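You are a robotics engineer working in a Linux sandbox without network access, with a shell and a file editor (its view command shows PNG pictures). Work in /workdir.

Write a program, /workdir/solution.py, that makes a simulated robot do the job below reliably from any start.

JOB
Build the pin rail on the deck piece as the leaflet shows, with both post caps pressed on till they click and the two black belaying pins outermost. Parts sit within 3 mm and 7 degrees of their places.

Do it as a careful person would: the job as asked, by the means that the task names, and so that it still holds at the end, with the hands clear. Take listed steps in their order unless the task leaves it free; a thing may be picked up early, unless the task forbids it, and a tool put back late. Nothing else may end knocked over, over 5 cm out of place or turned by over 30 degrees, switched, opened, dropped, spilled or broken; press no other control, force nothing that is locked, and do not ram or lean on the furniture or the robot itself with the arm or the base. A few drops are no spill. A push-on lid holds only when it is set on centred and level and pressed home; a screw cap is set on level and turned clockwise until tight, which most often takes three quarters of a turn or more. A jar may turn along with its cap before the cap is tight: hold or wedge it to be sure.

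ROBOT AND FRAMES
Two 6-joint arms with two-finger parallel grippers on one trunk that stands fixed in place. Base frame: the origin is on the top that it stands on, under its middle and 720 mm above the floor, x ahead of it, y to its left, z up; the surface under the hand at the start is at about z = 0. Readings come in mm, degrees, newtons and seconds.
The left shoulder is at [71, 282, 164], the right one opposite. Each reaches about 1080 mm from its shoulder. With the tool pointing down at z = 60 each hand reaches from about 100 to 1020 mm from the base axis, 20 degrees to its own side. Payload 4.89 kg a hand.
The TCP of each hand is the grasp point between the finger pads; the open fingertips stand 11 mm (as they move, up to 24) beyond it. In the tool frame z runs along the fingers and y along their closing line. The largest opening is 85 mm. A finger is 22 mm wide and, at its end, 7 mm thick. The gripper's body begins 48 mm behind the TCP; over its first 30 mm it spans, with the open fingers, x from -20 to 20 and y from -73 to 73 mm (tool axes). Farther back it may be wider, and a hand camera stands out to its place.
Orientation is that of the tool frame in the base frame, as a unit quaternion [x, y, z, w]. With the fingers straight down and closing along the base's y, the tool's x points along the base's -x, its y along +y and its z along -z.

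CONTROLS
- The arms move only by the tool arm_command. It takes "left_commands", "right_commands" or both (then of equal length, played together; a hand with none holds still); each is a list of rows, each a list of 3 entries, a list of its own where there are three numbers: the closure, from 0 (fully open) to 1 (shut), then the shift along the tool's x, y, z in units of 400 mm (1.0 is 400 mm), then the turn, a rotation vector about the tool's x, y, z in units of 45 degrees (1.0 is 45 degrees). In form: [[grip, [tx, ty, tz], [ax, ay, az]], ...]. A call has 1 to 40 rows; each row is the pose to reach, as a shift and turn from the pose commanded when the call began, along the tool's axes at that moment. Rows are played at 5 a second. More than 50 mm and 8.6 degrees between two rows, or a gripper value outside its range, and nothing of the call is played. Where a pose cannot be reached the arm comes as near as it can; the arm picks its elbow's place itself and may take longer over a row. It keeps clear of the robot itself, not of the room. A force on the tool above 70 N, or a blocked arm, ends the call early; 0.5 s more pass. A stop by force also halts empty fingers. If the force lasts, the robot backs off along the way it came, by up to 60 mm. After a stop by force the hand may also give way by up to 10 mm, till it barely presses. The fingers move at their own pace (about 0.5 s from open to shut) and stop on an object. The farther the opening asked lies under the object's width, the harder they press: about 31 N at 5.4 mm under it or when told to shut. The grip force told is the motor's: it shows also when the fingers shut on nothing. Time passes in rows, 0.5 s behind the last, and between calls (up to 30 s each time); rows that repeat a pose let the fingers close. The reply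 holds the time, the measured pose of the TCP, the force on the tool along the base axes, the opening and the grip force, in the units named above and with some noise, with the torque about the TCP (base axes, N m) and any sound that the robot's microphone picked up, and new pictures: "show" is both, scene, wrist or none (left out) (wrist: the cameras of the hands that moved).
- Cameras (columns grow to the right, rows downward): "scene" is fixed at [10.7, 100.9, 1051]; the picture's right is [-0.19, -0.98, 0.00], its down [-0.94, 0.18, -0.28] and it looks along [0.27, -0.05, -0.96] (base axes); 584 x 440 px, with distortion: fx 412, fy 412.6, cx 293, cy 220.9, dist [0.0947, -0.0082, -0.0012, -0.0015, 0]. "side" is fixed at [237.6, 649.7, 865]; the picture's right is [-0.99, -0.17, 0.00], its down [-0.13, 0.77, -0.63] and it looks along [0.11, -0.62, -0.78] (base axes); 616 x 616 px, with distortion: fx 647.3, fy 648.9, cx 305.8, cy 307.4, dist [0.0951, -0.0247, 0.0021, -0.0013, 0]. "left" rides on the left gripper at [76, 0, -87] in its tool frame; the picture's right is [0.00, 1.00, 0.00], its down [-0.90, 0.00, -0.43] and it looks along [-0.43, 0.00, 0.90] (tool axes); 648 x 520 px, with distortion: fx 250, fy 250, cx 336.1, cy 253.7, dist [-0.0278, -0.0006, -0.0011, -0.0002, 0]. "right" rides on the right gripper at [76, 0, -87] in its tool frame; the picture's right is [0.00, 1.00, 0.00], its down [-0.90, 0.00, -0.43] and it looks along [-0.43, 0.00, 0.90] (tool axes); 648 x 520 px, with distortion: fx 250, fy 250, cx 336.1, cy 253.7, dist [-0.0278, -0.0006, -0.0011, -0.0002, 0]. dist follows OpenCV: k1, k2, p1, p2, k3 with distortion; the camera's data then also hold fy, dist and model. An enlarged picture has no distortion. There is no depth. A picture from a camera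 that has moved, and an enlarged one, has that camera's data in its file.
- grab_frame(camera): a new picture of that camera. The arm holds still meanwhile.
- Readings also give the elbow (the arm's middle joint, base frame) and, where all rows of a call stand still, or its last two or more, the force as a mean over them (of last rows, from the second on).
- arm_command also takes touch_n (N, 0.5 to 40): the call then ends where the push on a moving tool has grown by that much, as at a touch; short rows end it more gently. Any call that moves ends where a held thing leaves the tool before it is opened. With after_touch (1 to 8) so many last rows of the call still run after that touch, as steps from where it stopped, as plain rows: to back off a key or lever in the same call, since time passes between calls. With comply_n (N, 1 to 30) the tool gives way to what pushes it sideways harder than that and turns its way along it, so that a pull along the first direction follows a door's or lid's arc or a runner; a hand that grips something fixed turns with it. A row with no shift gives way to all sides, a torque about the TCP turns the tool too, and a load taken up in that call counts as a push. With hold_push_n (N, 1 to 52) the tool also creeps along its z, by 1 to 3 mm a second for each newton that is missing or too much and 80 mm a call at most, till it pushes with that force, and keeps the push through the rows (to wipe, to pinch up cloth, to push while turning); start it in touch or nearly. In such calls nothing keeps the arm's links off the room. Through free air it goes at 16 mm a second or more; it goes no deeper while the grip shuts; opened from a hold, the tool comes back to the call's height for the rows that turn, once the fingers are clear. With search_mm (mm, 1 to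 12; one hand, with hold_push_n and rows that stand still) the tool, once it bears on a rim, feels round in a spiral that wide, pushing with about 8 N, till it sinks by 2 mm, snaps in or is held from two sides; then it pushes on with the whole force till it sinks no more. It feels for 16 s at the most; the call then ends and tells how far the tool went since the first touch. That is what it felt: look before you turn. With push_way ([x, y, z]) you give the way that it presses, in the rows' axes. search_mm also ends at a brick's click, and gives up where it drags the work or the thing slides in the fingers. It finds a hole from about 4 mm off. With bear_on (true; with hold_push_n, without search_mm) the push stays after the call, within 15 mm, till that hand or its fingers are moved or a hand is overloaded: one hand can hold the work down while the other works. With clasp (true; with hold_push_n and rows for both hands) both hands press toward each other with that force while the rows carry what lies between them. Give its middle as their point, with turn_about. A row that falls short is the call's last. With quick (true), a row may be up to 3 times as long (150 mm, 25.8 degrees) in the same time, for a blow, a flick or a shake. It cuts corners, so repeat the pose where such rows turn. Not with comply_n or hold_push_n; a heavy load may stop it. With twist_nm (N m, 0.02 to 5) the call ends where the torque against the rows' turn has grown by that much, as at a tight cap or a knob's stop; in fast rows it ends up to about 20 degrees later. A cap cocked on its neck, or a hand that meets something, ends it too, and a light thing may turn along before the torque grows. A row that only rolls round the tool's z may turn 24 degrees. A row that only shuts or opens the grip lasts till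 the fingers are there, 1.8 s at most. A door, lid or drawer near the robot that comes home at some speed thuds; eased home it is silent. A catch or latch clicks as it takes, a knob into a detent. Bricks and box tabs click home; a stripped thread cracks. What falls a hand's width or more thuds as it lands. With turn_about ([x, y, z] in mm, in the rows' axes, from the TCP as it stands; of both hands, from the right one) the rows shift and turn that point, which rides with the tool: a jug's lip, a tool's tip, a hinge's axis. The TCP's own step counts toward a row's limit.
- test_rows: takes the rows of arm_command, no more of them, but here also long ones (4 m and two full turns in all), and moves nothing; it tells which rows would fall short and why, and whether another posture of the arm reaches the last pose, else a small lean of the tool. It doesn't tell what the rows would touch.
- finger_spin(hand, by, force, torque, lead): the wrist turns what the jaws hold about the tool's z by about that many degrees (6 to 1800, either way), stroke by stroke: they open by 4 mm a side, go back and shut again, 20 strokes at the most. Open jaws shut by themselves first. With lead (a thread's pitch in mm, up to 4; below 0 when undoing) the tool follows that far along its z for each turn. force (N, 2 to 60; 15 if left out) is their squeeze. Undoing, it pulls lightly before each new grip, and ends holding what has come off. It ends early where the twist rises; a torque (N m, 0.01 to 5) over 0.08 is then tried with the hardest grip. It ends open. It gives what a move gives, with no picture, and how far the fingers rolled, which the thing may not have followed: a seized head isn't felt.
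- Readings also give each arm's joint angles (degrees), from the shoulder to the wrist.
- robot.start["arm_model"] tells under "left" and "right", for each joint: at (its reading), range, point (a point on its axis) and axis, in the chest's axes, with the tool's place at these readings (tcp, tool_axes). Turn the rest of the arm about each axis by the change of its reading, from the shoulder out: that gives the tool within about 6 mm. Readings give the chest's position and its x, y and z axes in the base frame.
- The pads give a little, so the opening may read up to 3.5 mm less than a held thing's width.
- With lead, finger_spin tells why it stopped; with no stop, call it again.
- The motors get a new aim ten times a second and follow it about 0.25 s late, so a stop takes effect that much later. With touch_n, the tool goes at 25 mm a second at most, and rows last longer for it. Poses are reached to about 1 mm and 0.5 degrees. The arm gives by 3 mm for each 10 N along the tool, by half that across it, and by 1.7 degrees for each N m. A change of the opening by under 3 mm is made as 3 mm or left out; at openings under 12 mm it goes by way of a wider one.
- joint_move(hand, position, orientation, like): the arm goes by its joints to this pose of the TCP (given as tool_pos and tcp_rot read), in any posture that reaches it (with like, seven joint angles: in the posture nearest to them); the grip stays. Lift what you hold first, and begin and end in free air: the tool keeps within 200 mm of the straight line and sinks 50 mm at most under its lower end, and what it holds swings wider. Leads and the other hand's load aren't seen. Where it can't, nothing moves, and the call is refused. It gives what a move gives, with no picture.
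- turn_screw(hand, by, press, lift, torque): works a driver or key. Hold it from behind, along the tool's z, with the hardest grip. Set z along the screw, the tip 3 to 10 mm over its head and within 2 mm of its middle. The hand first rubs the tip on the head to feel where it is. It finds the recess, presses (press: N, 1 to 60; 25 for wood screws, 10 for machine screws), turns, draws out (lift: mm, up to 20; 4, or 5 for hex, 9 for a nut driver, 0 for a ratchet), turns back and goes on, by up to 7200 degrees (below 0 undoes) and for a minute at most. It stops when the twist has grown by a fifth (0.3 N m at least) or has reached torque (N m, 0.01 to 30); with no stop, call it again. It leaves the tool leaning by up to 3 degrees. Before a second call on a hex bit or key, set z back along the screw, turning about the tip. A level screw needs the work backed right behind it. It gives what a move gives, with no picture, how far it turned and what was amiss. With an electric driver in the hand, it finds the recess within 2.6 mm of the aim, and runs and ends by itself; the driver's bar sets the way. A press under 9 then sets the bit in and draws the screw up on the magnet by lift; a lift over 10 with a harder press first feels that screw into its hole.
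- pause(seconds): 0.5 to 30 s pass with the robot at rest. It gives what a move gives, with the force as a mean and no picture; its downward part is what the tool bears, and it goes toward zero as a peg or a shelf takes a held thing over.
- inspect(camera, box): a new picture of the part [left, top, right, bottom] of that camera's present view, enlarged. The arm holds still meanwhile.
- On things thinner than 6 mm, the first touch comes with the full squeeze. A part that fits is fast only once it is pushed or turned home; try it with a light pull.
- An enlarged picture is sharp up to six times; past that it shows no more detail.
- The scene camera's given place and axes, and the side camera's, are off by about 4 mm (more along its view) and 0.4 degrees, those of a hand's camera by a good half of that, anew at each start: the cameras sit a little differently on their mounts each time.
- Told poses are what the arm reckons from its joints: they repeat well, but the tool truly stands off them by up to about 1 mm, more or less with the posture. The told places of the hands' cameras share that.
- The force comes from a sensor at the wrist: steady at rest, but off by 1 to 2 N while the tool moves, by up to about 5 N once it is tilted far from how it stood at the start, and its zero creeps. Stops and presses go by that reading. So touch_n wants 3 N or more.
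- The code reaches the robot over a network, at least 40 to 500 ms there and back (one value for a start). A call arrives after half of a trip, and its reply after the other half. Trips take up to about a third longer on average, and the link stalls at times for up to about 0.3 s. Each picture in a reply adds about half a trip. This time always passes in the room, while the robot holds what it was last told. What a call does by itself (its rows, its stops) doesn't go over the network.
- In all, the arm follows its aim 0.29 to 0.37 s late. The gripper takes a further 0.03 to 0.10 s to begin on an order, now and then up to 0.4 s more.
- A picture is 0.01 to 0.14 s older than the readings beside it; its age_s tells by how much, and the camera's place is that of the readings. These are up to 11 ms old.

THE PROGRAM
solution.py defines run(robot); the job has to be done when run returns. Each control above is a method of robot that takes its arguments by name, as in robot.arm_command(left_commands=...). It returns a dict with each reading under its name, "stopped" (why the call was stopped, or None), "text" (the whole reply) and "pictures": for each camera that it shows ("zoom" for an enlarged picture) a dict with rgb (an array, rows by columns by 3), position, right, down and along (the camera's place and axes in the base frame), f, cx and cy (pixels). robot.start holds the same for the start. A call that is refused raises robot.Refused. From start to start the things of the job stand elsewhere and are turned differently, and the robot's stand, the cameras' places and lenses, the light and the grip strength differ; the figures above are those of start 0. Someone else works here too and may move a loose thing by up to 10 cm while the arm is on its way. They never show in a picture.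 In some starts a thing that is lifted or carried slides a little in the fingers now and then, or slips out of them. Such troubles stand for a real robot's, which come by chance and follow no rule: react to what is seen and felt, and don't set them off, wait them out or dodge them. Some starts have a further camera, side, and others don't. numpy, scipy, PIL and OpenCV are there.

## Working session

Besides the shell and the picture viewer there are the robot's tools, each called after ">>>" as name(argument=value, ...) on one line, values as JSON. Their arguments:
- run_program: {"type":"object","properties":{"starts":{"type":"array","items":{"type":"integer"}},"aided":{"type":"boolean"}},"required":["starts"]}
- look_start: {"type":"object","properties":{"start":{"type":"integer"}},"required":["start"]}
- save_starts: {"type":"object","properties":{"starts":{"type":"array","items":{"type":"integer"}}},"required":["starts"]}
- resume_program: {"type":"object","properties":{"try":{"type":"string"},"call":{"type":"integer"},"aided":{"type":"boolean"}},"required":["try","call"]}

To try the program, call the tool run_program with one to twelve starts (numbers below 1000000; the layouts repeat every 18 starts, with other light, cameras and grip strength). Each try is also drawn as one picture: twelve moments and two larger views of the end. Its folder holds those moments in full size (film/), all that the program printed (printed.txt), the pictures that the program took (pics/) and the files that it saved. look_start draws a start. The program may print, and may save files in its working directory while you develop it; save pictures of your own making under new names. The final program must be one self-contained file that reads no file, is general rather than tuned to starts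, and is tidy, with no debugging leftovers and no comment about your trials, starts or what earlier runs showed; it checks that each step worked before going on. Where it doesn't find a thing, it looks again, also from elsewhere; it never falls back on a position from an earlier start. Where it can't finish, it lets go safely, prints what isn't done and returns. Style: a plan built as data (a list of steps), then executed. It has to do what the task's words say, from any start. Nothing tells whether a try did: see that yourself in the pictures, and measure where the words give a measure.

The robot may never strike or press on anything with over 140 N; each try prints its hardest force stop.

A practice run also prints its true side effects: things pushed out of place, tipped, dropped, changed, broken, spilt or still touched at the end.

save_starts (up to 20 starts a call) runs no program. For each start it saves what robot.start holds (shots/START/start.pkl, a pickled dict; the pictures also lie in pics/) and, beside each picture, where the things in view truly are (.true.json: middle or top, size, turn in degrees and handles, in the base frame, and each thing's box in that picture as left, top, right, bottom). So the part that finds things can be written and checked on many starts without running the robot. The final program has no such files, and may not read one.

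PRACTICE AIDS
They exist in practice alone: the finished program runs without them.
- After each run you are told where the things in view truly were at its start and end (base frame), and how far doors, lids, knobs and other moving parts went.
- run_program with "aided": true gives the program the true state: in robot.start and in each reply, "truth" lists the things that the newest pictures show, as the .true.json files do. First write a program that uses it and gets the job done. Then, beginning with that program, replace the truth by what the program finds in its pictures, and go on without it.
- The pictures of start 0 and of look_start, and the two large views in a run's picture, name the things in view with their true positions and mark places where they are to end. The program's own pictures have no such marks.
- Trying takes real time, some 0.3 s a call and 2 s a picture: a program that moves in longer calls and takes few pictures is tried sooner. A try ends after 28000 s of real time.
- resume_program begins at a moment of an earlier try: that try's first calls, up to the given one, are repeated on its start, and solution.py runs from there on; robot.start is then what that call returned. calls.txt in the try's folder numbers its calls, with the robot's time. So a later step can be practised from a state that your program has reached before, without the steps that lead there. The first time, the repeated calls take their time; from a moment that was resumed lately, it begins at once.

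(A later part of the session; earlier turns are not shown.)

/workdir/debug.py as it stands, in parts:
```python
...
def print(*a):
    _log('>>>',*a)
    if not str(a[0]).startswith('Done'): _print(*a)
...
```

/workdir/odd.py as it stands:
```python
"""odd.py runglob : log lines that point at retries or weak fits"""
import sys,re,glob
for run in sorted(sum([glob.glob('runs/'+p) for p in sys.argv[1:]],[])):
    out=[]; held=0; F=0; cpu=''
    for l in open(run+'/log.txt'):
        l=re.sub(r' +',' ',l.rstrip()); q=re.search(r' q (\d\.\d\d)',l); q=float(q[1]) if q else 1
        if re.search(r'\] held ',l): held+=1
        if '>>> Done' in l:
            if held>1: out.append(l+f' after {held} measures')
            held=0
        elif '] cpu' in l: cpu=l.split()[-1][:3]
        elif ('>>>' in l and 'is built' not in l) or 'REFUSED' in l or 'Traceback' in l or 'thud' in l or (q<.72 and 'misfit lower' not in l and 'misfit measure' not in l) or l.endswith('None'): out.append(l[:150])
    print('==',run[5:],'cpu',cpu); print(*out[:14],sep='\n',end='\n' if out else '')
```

```bash
cd /workdir; python3 odd.py '020*' | grep -v "rim q 0.00" | cut -c1-140 | head -70; python3 - <<'E'
import pickle
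R=pickle.load(open('/workdir/runs/020_start43/replies.pkl','rb')); last=None
for n,r in enumerate(R):
    for t in (r.get('truth') or []) if isinstance(r,dict) else []:
        if 'leaflet' in t['name'] and 'centre' in t and (t['centre'],t['yaw'])!=last: last=(t['centre'],t['yaw']); print(n,last,t['tilt'])
E
```

```text
== 020_start36 cpu 94.
[62 94s] >>> INJECT post [390.75 175.69 121.08]
[64 97s] >>> Trouble with 'set the right post': the post slipped out of the fingers
[160 263s] >>> INJECT rail [316.26 -1.33 142.77]
[162 267s] >>> Trouble with 'lay the rail': the rail slipped out of the fingers
[201 328s] track cap 0.3s q 0.00 fill 0.00 [450.3 243.1 21.3] err [36.3 36.1 0.3] inhand [-0.1 0.18 86.34] [ -0. 0.16 -57.3 ]
[201 328s] >>> Trouble with 'set the right cap': the cap is not to be seen where it was
[226 372s] >>> INJECT cap [392.84 5.82 131.08]
[227 373s] cmd left 3 [399.0, 5.7, 144.9] F [0.7, -0.3, -0.2] gap 40.4 heard: thud
[228 375s] >>> Trouble with 'set the right cap': the cap slipped out of the fingers
[269 431s] >>> Done: set the right cap after 2 measures
== 020_start37 cpu 76.
[75 132s] >>> INJECT post [ 341.45 -137.26 122.15]
[106 196s] >>> Done: set the right post after 2 measures
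[140 252s] >>> INJECT rail [242.13 -50.6 117.02]
[141 253s] cmd left 3 [242.0, -50.5, 136.2] F [0.7, -0.2, -0.9] gap 40.0 heard: thud
[142 255s] >>> Trouble with 'lay the rail': the rail slipped out of the fingers
== 020_start39 cpu 96.
[63 117s] >>> INJECT post [298.07 121.09 132.53]
[65 121s] >>> Trouble with 'set the right post': the post slipped out of the fingers
[189 361s] >>> INJECT cap [242.89 134.57 148.6 ]
[190 363s] cmd left 3 [238.0, 133.5, 164.1] F [0.1, 1.0, -0.7] gap 39.7 heard: thud
[191 365s] >>> Trouble with 'set the left cap': the cap slipped out of the fingers
[297 577s] >>> INJECT wooden pin [ 294.63 -175.59 163.71]
[299 581s] >>> Trouble with 'set a wooden pin in hole 2': the wooden pin slipped out of the fingers
[451 874s] >>> Done: set a wooden pin in hole 5 after 2 measures
== 020_start43 cpu 159
[62 108s] >>> INJECT post [358.37 48.55 124.96]
[67 116s] held post 3.1s q 0.71 fill 1.00 [340.7 8.6 83.8] err [ 0.7 1.6 -1.2] inhand [-22.38 29.34 114.88] [ 13.03 -14.46 -53.89]
[79 148s] held post 2.4s q 0.67 fill 0.78 [351.2 -2.1 160.4] err [21.2 9.9 69.4] inhand [16.1 3.95 35.67] [-33.3 -13.02 -44.77]
[105 208s] >>> Done: set the right post after 3 measures
[153 295s] rim q 0.48 [-0.12 -0.34 -0. ] [ 0. 0. -0.01]
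[192 358s] >>> Trouble with 'set the left cap': the left arm did not arrive (None)
[210 388s] >>> Trouble with 'set the left cap': the cap slipped out of the fingers
[283 534s] >>> Done: set the left cap after 2 measures
[322 602s] >>> INJECT black pin [299.74 -26.77 191.94]
[323 604s] cmd left 3 [299.7, -26.9, 225.1] F [0.1, 0.7, 0.0] gap 39.6 heard: thud
[324 606s] >>> Trouble with 'set a black pin in hole 1': the black pin slipped out of the fingers
[375 725s] >>> INJECT wooden pin [347.83 32.9 191.21]
[376 726s] cmd right 3 [348.2, 32.9, 224.2] F [0.6, -0.2, -0.1] gap 39.6 heard: thud
[377 728s] >>> Trouble with 'set a wooden pin in hole 2': the wooden pin slipped out of the fingers
== 020_start46 cpu 71.
[130 210s] >>> INJECT cap [253.86 216.6 109.34]
[132 213s] >>> Trouble with 'set the right cap': the cap slipped out of the fingers
[240 363s] >>> INJECT black pin [264.17 -74.12 177.22]
[241 364s] cmd left 3 [264.6, -74.3, 210.4] F [-0.2, -0.3, -0.1] gap 40.0 heard: thud
[242 366s] >>> Trouble with 'set a black pin in hole 1': the black pin slipped out of the fingers
[284 437s] >>> INJECT wooden pin [394.48 -74.27 164.16]
[286 440s] >>> Trouble with 'set a wooden pin in hole 2': the wooden pin slipped out of the fingers
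== 020_start48 cpu 10.
[30 43s] >>> Stopping: the board and the leaflet are not to be seen
[34 50s] >>> Not done: set the right post, set the left post, lay the rail, set the right cap, set the left cap, press the right cap, press 
== 020_start49 cpu 148
[67 116s] >>> INJECT post [337.57 78.61 133.38]
[69 119s] >>> Trouble with 'set the right post': the post slipped out of the fingers
[140 230s] >>> INJECT rail [256.11 44.68 144.27]
[142 233s] >>> Trouble with 'lay the rail': the rail slipped out of the fingers
[451 798s] >>> INJECT black pin [ 404.37 -180.37 190.2 ]
[452 799s] cmd right 3 [404.4, -180.2, 222.5] F [-0.9, -0.5, -0.8] gap 39.6 heard: thud
[453 801s] >>> Trouble with 'set a black pin in hole 6': the black pin slipped out of the fingers
[555 999s] >>> Done: set a black pin in hole 6 after 2 measures
== 020_start53 cpu 50.
[64 115s] >>> INJECT post [294.01 89.39 137.64]
[66 118s] >>> Trouble with 'set the right post': the post slipped out of the fingers
[139 243s] >>> INJECT rail [175.39 44.21 163.78]
[140 245s] cmd left 3 [170.9, 99.3, 186.8] F [-0.5, 0.2, 0.5] gap 40.0 heard: thud
[141 246s] >>> Trouble with 'lay the rail': the rail slipped out of the fingers
[154 267s] Traceback (most recent call last):
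 joints = self.solve(pose) if hand_fits(pose, gap, margin, things) else None
0 ([612.0, 137.0, 133.0], -90.0) 0
55 ([623.0, 320.0, -187.0], -90.0) 0
56 ([612.0, 137.0, 133.0], -90.0) 0
56 ([623.0, 320.0, -187.0], -90.0) 0
57 ([612.0, 137.0, 133.0], -90.0) 0
57 ([623.0, 320.0, -187.0], -90.0) 0
58 ([612.0, 137.0, 133.0], -90.0) 0
58 ([623.0, 320.0, -187.0], -90.0) 0
59 ([612.0, 137.0, 133.0], -90.0) 0
59 ([623.0, 320.0, -187.0], -90.0) 0
60 ([612.0, 137.0, 133.0], -90.0) 0
60 ([623.0, 320.0, -187.0], -90.0) 0
61 ([612.0, 137.0, 133.0], -90.0) 0
61 ([623.0, 320.0, -187.0], -90.0) 0
62 ([612.0, 137.0, 133.0], -90.0) 0
109 ([623.0, 320.0, -187.0], -90.0) 0
110 ([612.0, 137.0, 133.0], -90.0) 0
110 ([623.0, 320.0, -187.0], -90.0) 0
111 ([612.0, 137.0, 133.0], -90.0) 0
111 ([623.0, 320.0, -187.0], -90.0) 0
112 ([612.0, 137.0, 133.0], -90.0) 0
112 ([623.0, 320.0, -187.0], -90.0) 0
113 ([612.0, 137.0, 133.0], -90.0) 0
113 ([623.0, 320.0, -187.0], -90.0) 0
114 ([612.0, 137.0, 133.0], -90.0) 0
114 ([623.0, 320.0, -187.0], -90.0) 0
115 ([612.0, 137.0, 133.0], -90.0) 0
115 ([623.0, 320.0, -187.0], -90.0) 0
116 ([612.0, 137.0, 133.0], -90.0) 0
116 ([623.0, 320.0, -187.0], -90.0) 0
117 ([612.0, 137.0, 133.0], -90.0) 0
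117 ([623.0, 320.0, -187.0], -90.0) 0
118 ([612.0, 137.0, 133.0], -90.0) 0
161 ([623.0, 320.0, -187.0], -90.0) 0
162 ([612.0, 137.0, 133.0], -90.0) 0
162 ([623.0, 320.0, -187.0], -90.0) 0
163 ([612.0, 137.0, 133.0], -90.0) 0
163 ([623.0, 320.0, -187.0], -90.0) 0
164 ([612.0, 137.0, 133.0], -90.0) 0
164 ([623.0, 320.0, -187.0], -90.0) 0
165 ([612.0, 137.0, 133.0], -90.0) 0
165 ([623.0, 320.0, -187.0], -90.0) 0
166 ([612.0, 137.0, 133.0], -90.0) 0
166 ([623.0, 320.0, -187.0], -90.0) 0
167 ([612.0, 137.0, 133.0], -90.0) 0
204 ([623.0, 320.0, -187.0], -90.0) 0
205 ([612.0, 137.0, 133.0], -90.0) 0
205 ([623.0, 320.0, -187.0], -90.0) 0
206 ([612.0, 137.0, 133.0], -90.0) 0
206 ([623.0, 320.0, -187.0], -90.0) 0
207 ([612.0, 137.0, 133.0], -90.0) 0
207 ([623.0, 320.0, -187.0], -90.0) 0
208 ([612.0, 137.0, 133.0], -90.0) 0
208 ([623.0, 320.0, -187.0], -90.0) 0
209 ([612.0, 137.0, 133.0], -90.0) 0
209 ([623.0, 320.0, -187.0], -90.0) 0
210 ([612.0, 137.0, 133.0], -90.0) 0
210 ([623.0, 320.0, -187.0], -90.0) 0
211 ([612.0, 137.0, 133.0], -90.0) 0
211 ([623.0, 320.0, -187.0], -90.0) 0
212 ([612.0, 137.0, 133.0], -90.0) 0
212 ([623.0, 320.0, -187.0], -90.0) 0
213 ([612.0, 137.0, 133.0], -90.0) 0
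213 ([623.0, 320.0, -187.0], -90.0) 0
214 ([612.0, 137.0, 133.0], -90.0) 0
233 ([623.0, 320.0, -187.0], -90.0) 0
234 ([612.0, 137.0, 133.0], -90.0) 0
234 ([623.0, 320.0, -187.0], -90.0) 0
235 ([612.0, 137.0, 133.0], -90.0) 0
235 ([623.0, 320.0, -187.0], -90.0) 0
236 ([612.0, 137.0, 133.0], -90.0) 0
236 ([623.0, 320.0, -187.0], -90.0) 0
237 ([612.0, 137.0, 133.0], -90.0) 0
237 ([623.0, 320.0, -187.0], -90.0) 0
238 ([612.0, 137.0, 133.0], -90.0) 0
238 ([623.0, 320.0, -187.0], -90.0) 0
239 ([612.0, 137.0, 133.0], -90.0) 0
239 ([623.0, 320.0, -187.0], -90.0) 0
240 ([612.0, 137.0, 133.0], -90.0) 0
240 ([623.0, 320.0, -187.0], -90.0) 0
241 ([612.0, 137.0, 133.0], -90.0) 0
241 ([623.0, 320.0, -187.0], -90.0) 0
242 ([612.0, 137.0, 133.0], -90.0) 0
242 ([623.0, 320.0, -187.0], -90.0) 0
243 ([612.0, 137.0, 133.0], -90.0) 0
244 ([623.0, 320.0, -187.0], -90.0) 0
245 ([612.0, 137.0, 133.0], -90.0) 0
245 ([623.0, 320.0, -187.0], -90.0) 0
246 ([612.0, 137.0, 133.0], -90.0) 0
267 ([623.0, 320.0, -187.0], -90.0) 0
268 ([612.0, 137.0, 133.0], -90.0) 0
268 ([623.0, 320.0, -187.0], -90.0) 0
269 ([612.0, 137.0, 133.0], -90.0) 0
269 ([623.0, 320.0, -187.0], -90.0) 0
270 ([612.0, 137.0, 133.0], -90.0) 0
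395 ([623.0, 320.0, -187.0], -90.0) 0
396 ([612.0, 137.0, 133.0], -90.0) 0
396 ([623.0, 320.0, -187.0], -90.0) 0
397 ([612.0, 137.0, 133.0], -90.0) 0
397 ([623.0, 320.0, -187.0], -90.0) 0
398 ([612.0, 137.0, 133.0], -90.0) 0
398 ([623.0, 320.0, -187.0], -90.0) 0
399 ([612.0, 137.0, 133.0], -90.0) 0
399 ([623.0, 320.0, -187.0], -90.0) 0
400 ([612.0, 137.0, 133.0], -90.0) 0
400 ([623.0, 320.0, -187.0], -90.0) 0
401 ([612.0, 137.0, 133.0], -90.0) 0
401 ([623.0, 320.0, -187.0], -90.0) 0
402 ([612.0, 137.0, 133.0], -90.0) 0
402 ([623.0, 320.0, -187.0], -90.0) 0
403 ([612.0, 137.0, 133.0], -90.0) 0
403 ([623.0, 320.0, -187.0], -90.0) 0
404 ([612.0, 137.0, 133.0], -90.0) 0
406 ([623.0, 320.0, -187.0], -90.0) 0
407 ([612.0, 137.0, 133.0], -90.0) 0
407 ([623.0, 320.0, -187.0], -90.0) 0
408 ([612.0, 137.0, 133.0], -90.0) 0
430 ([623.0, 320.0, -187.0], -90.0) 0
431 ([612.0, 137.0, 133.0], -90.0) 0
431 ([623.0, 320.0, -187.0], -90.0) 0
432 ([612.0, 137.0, 133.0], -90.0) 0
576 ([623.0, 320.0, -187.0], -90.0) 0
577 ([612.0, 137.0, 133.0], -90.0) 0
577 ([623.0, 320.0, -187.0], -90.0) 0
578 ([612.0, 137.0, 133.0], -90.0) 0
578 ([623.0, 320.0, -187.0], -90.0) 0
579 ([612.0, 137.0, 133.0], -90.0) 0
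608 ([623.0, 320.0, -187.0], -90.0) 0
609 ([612.0, 137.0, 133.0], -90.0) 0
609 ([623.0, 320.0, -187.0], -90.0) 0
610 ([612.0, 137.0, 133.0], -90.0) 0
610 ([623.0, 320.0, -187.0], -90.0) 0
611 ([612.0, 137.0, 133.0], -90.0) 0
611 ([623.0, 320.0, -187.0], -90.0) 0
612 ([612.0, 137.0, 133.0], -90.0) 0
612 ([623.0, 320.0, -187.0], -90.0) 0
613 ([612.0, 137.0, 133.0], -90.0) 0
613 ([623.0, 320.0, -187.0], -90.0) 0
614 ([612.0, 137.0, 133.0], -90.0) 0
628 ([615.0, 137.0, 133.0], -89.0) 0
```

```bash
cd /workdir && ls && wc -l src/*
```

```text
base.py
build.sh
debug.py
dev.py
ed.py
ex1.py
ex2.py
ex3.py
ex4.py
ex5.py
fake.py
lg.py
mc.py
mcs.sh
mont.py
odd.py
offl.py
pics
runs
shots
solution.py
src
start0
tmp
x_drop.py
  213 src/a_geometry.py
  122 src/b_models.py
  398 src/c_vision.py
  291 src/d_arm.py
  258 src/e_bench.py
  248 src/f_planner.py
  371 src/g_job.py
 1901 total
```

```bash
cd /workdir && cat src/a_geometry.py src/b_models.py
```

```text
"""Builds the pin rail: two posts, the rail, two pressed-on caps and six belaying pins.

The parts are known by shape and colour. Their outlines are fitted to the pictures of
the hand cameras, and every move is checked against the model of the bench that results.
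Lengths are in mm and angles in degrees; a pose is a 4 x 4 matrix in the base frame.
"""
from collections import namedtuple
from contextlib import suppress
from functools import lru_cache
from itertools import islice, product

import cv2
import numpy as np
from numpy.linalg import inv, norm
from scipy.optimize import minimize
from scipy.spatial import ConvexHull
from scipy.spatial.transform import Rotation

# ---------------------------------------------------------------- geometry

UP = np.array([0.0, 0.0, 1.0])


def shift(x=0.0, y=0.0, z=0.0):
    pose = np.eye(4)
    pose[:3, 3] = x, y, z
    return pose


def turn(x=0.0, y=0.0, z=0.0):
    """The pose that turns by a rotation vector."""
    pose = np.eye(4)
    pose[:3, :3] = cv2.Rodrigues(np.radians([x, y, z]))[0]
    return pose


def turn_of(pose):
    return Rotation.from_matrix(pose[:3, :3]).as_rotvec(degrees=True)


def carry(pose, points):
    return np.asarray(points) @ pose[:3, :3].T + pose[:3, 3]


def placed(pose, point):
    """The same orientation at another point."""
    return shift(*(point - pose[:3, 3])) @ pose


def raised(pose, height):
    return shift(z=height) @ pose


def nudged(pose, frame, step):
    """The pose after a shift (step[:3]) and a turn (step[3:]) in the axes of a frame."""
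    return frame @ shift(*step[:3]) @ turn(*step[3:]) @ inv(frame) @ pose


def unit(vectors):
    return vectors / (norm(vectors, axis=-1, keepdims=True) + 1e-12)


def dot(a, b):
    return (a * b).sum(-1)


def angle(a, b):
    return np.degrees(np.arccos(np.clip(unit(a) @ unit(b), -1, 1)))


def swing(a, b):
    """The smallest turn that takes direction a to direction b."""
    return turn(*unit(np.cross(a, b)) * angle(a, b))


def apart(a, b):
    """The distance and the angle between two poses."""
    return norm(a[:3, 3] - b[:3, 3]), norm(turn_of(inv(a) @ b))


def between(a, b, share):
    """The pose that lies a share of the straight way from one pose to another."""
    return shift(*(b - a)[:3, 3] * share) @ a @ turn(*turn_of(inv(a) @ b) * share)


def box(xs, ys, zs):
    return np.array(list(product(xs, ys, zs)), float)


def square(half, z):
    return np.array([[half, half, z], [-half, half, z], [-half, -half, z], [half, -half, z]], float)


def circle(radius, z, sides=24):
    arc = np.arange(sides) * 2 * np.pi / sides
    return np.stack([radius * np.cos(arc), radius * np.sin(arc), np.full(sides, float(z))], 1)


def lathe(ring, *profiles):
    """One convex piece for each profile of (radius, z) pairs."""
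    return [np.vstack([ring(*level) for level in profile]) for profile in profiles]


def swept(points, offsets):
    return (points[:, None] + np.asarray(offsets, float)).reshape(-1, 3)


class Solid:
    """A union of convex pieces of one colour, with sample points along its edges.

    Rims are rings of points, anticlockwise as seen from outside: the edges of holes, and ridges.
    """

    def __init__(self, pieces, colour=None, spacing=1.5, rims=()):
        self.pieces, self.colour = pieces, colour
        self.corners = np.vstack(pieces)
        self.splits = np.cumsum([len(piece) for piece in pieces])[:-1]
        self.low, self.high = self.corners.min(0), self.corners.max(0)
        planes, edges = [], []
        for piece in pieces:
            hull = ConvexHull(piece)
            normals = hull.equations[:, :3]
            planes.append(np.unique(hull.equations.round(5), axis=0))
            for face, k in product(range(len(normals)), range(3)):
                other = hull.neighbors[face, k]
                if face < other and normals[face] @ normals[other] < 0.9999:
                    a, b = piece[np.delete(hull.simplices[face], k)]
                    edges.append((a, b, normals[face], normals[other], False))
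        for ring in rims:
            normal = unit(np.cross(ring[1] - ring[0], ring[2] - ring[1]))
            for a, b in zip(ring, np.roll(ring, -1, 0)):
                edges.append((a, b, normal, unit(np.cross(normal, b - a)), True))
        self.planes = np.vstack(planes)
        self.firsts = np.cumsum([0] + [len(group) for group in planes[:-1]])
        samples = []
        for a, b, one, two, rim in edges:
            count = int(np.ceil(norm(b - a) / (1.5 if rim else spacing)))
            samples += [(a + (b - a) * (k + 0.5) / count, unit(b - a), one, two, rim)
                        for k in range(count)]
        self.points, self.tangents, self.one, self.two, self.rim = map(np.array, zip(*samples))

    def distance(self, points, reach):
        """The distance of each point from the solid, negative inside, and at most reach."""
        result = np.full(len(points), float(reach))
        near = ((points > self.low - reach) & (points < self.high + reach)).all(1)
        if near.any():
            heights = points[near] @ self.planes[:, :3].T + self.planes[:, 3]
            result[near] = np.maximum.reduceat(heights, self.firsts, 1).min(1)
        return np.minimum(result, reach)

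    def entry(self, eye, points):
        """The share of the way from the eye to each point at which the solid is entered."""
        slopes = (points - eye) @ self.planes[:, :3].T + 1e-12
        shares = -(self.planes[:, :3] @ eye + self.planes[:, 3]) / slopes
        first = np.maximum.reduceat(np.where(slopes < 0, shares, -np.inf), self.firsts, 1)
        last = np.minimum.reduceat(np.where(slopes > 0, shares, np.inf), self.firsts, 1)
        return np.where((first < last) & (first > 0), first, np.inf).min(1)

    def outline(self, eye):
        """Points on the outline and on the rims, and the way out at each."""
        rays = unit(self.points - eye)
        one, two = dot(self.one, rays), dot(self.two, rays)
        keep = np.where(self.rim, one < -0.3, one * two < 0)
        points, rim = self.points[keep], self.rim[keep]
        out = unit(np.cross(self.tangents[keep], rays[keep]))
        out *= np.sign(dot(out, self.two[keep] + self.one[keep] * ~rim[:, None]))[:, None]
        free = self.entry(eye, points + 0.1 * out) >= np.where(rim, 0.995, np.inf)
        return points[free], out[free], rim[free]


class Body:
    """Solids at a pose; a part of the kit also has a kind."""

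    def __init__(self, solids, pose=np.eye(4), kind=None):
        self.solids, self.pose, self.kind = solids, pose, kind
        self.corners = np.vstack([solid.corners for solid in solids])
        self.middle = (self.corners.min(0) + self.corners.max(0)) / 2
        self.radius = norm(self.corners - self.middle, axis=1).max()
        self.ends = box((0,), (0,), (self.corners[:, 2].min(), self.corners[:, 2].max()))

    @property
    def centre(self):
        return carry(self.pose, self.middle)

    @property
    def extent(self):
        return carry(self.pose, self.corners)

    @property
    def points(self):
        return carry(self.pose, np.vstack([self.corners] + [solid.points for solid in self.solids]))

    def at(self, pose):
        return Body(self.solids, pose, self.kind)

    def distance(self, points, reach):
        local = carry(inv(self.pose), points)
        return np.min([solid.distance(local, reach) for solid in self.solids], 0)

    def hides(self, eye, points):
        back = inv(self.pose)
        eye, points = carry(back, eye), carry(back, points)
        return np.min([solid.entry(eye, points) for solid in self.solids], 0) < 0.99

    def meets(self, other, margin):
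        """Whether two bodies come nearer to each other than the margin."""
        mine, theirs = self.extent, other.extent
        if max((mine.min(0) - theirs.max(0)).max(), (theirs.min(0) - mine.max(0)).max()) > margin:
            return False
        return any(a.distance(b.points, margin).min() < margin
                   for a, b in ((other, self), (self, other)))


# ---------------------------------------------------------------- the kit and the robot

BOARD_TOP = 9.0
DECK_ON_BOARD = shift(x=-10, z=26)
MORTISES = (-104, 104)
PIN_HOLES = (-70, -42, -14, 14, 42, 70)
CAP_HEIGHT = 24.4


def block(half, low, high, bevel=0.6):
    """A square block with eased edges."""
    inner = (bevel - half, half - bevel)
    return swept(box(inner, inner, (low + bevel, high - bevel)),
                 np.vstack([np.eye(3), -np.eye(3)]) * bevel)


def post_solids():
    blocks = [block(11, 15, 36), block(11, 70, 80)]
    tenons = lathe(square, [(5.5, 0), (7, 1.5), (7, 15)], [(6, 80), (6, 92.5), (4.5, 94)])
    turning = lathe(circle, [(10, 36), (7, 40)], [(7, 40), (10.5, 50), (7, 66)], [(7, 66), (10, 70)])
    stud = lathe(circle, [(3, 94), (3, 100.5), (1.8, 102.2)])
    return [Solid(blocks + tenons + turning, "red"), Solid(stud, "brass", 0.8)]


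def rail_solids():
    """The rail lies along z; its holes run along x."""
    faces = [turn(y=90), turn(y=-90)]
    bar = carry(faces[0], swept(box((-117, 117), (-10, 10), (-7, 7)), circle(3, 0, 12)))
    holes = [square(6.35, 7) + (at, 0, 0) for at in MORTISES]
    holes += [circle(3.3, 7, 16) + (at, 0, 0) for at in PIN_HOLES]
    return [Solid([bar], "brown", 3, [carry(face, ring) for face in faces for ring in holes])]


def cap_solids():
    shoulder, belly, crown = ridges = (10, 12), (8, 18.4), (6.5, 22.4)
    pieces = lathe(circle, [(10, 0), shoulder, (6, 14.4)],
                   [(6, 14.4), belly, crown, (2, CAP_HEIGHT)])
    return [Solid(pieces, "brass", rims=[circle(*ridge) for ridge in ridges])]


def pin_solids(colour):
    return [Solid(lathe(circle, [(1.4, 0), (3, 3), (3, 32)], [(5.5, 32), (5.5, 34), (3.8, 37)],
                        [(3.8, 37), (6, 53), (4.8, 59), (1.8, 61)]), colour)]


def holders(spots, half, height, bore):
    """The sockets on the board in which parts stand upright."""
    solid = Solid(lathe(square, [(half, 0), (half, height)]), "grey", rims=[square(bore, height)])
    return [Body([solid], shift(x, y)) for x, y in spots]


# A kind of part has its long axis along z.
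#   spins and flips: the turns about z and about x that leave it the same
#   grips: where along z it is held for seating, and depth: how far from the fingertips
#   push: the force in N that ends its descent into a seat
Kind = namedtuple("Kind", "name solids spins flips grips depth push holders")
ROUND = range(0, 360, 30)
POST = Kind("post", post_solids(), (0, 90, 180, 270), (0,), (75,), 19, 12,
            holders([(50, 175), (50, 230)], 13, 12, 7.3))
RAIL = Kind("rail", rail_solids(), (0, 180), (0, 180), (0, 18, -18, 36, -36, 55, -55), 5, 8, [])
CAP = Kind("cap", cap_solids(), ROUND, (0,), (6, 9), 4, 6, [])
WOODEN_PIN = Kind("wooden pin", pin_solids("yellow"), ROUND, (0,), (52,), 13, 4,
                  holders(product((-75, -10, 55), (-175, -230)), 10, 22, 3.3))
BLACK_PIN = WOODEN_PIN._replace(name="black pin", solids=pin_solids("black"))

BOARD = [Solid([box((-125, 125), (-260, 260), (-0.5, 0))], "blue", 8),
         Solid([box((-125, 125), (-260, 260), (-BOARD_TOP, -0.5))]
               + [holder.extent for holder in POST.holders + WOODEN_PIN.holders], None, 5)]
DECK = [Solid([box((-35, 35), (-125, 125), (-16, 0))], "tan", 3,
              [square(7.2, 0) + (0, at, 0) for at in MORTISES]),
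        Solid([box((-35, 35), (-125, 125), (-26, -16))], None, 5)]
SHEET = np.array([[-96, -210, 3], [-96, 210, 3], [56, 210, 265], [56, -210, 265]], float)
LEAFLET = [Solid([swept(np.vstack([SHEET, box((-96, 97), (-210, 210), (0,))]), square(5, 0))],
                 None, 10)]
TRUNK = [Solid(lathe(circle, [(52, 0), (52, 80)])
               + [box((-100, 78), (-32, 32), (75, 115)),
                  swept(square(22, 0), [(-12, 0, 110), (-130, 0, 620)])], None, 8)]

OPEN = 85
DOWN = turn(y=180)
LINK_RADIUS = 60
RIGHT_WALL = -515


def room(front, right):
    """The bench top, and the nearest that the walls of its corner can be."""
    across, along, high = (-900, 900), (-400, 1200), (0, 900)
    return [Body([Solid([slab], None, 400)]) for slab in (
        box(along, across, (-200, 0)), box((front, front + 400), across, high),
        box(along, (right - 400, right), high))]


def fingertip(gap):
    """How far the fingertips stand beyond the TCP at an opening."""
    return np.sqrt(57.15 ** 2 - (gap / 2 - 5.2) ** 2) - 32.8


def pads(gap):
    """The two finger plates as they look, with their rounded tips."""
    tip, rounding = fingertip(gap), carry(turn(x=90), circle(5, 0))
    faces = (gap / 2, gap / 2 + 6.5)
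    plate = np.vstack([swept(box((-6, 6), faces, (tip - 5,)), rounding),
                       box((-11, 11), faces, (tip - 37.5,))])
    return [Solid([plate, plate * (1, -1, 1)], "finger", 1.0)]


@lru_cache(maxsize=None)
def gripper(gap):
    """The room that the hand takes up: the finger plates, and the rest."""
    tip, y = fingertip(gap), gap / 2
    plate = box((-11, 11), (y, y + 7), (tip - 38, tip))
    finger = [box((-9, 9), (y + 6, y + 14), (tip - 40, tip - 5)),
              np.vstack([box((-20, 20), (y + 2, y + 14), (tip - 37,)),
                         box((-20, 20), (y + 31,), (tip - 42,)),
                         box((-20, 20), (8, 62 + y / 4), (tip - 84, tip - 102))])]
    rest = [box((-20, 20), (-20, 20), (-85, -48)), box((-58, 0), (-19, 19), (-124, -83)),
            np.vstack([circle(40, -78, 12), circle(40, -170, 12)]),
            box((38, 101), (-17, 17), (-130, -85))]
    return [Solid([plate, plate * (1, -1, 1)], None, 2.5),
            Solid(finger + [piece * (1, -1, 1) for piece in finger] + rest, None, 5)]
```

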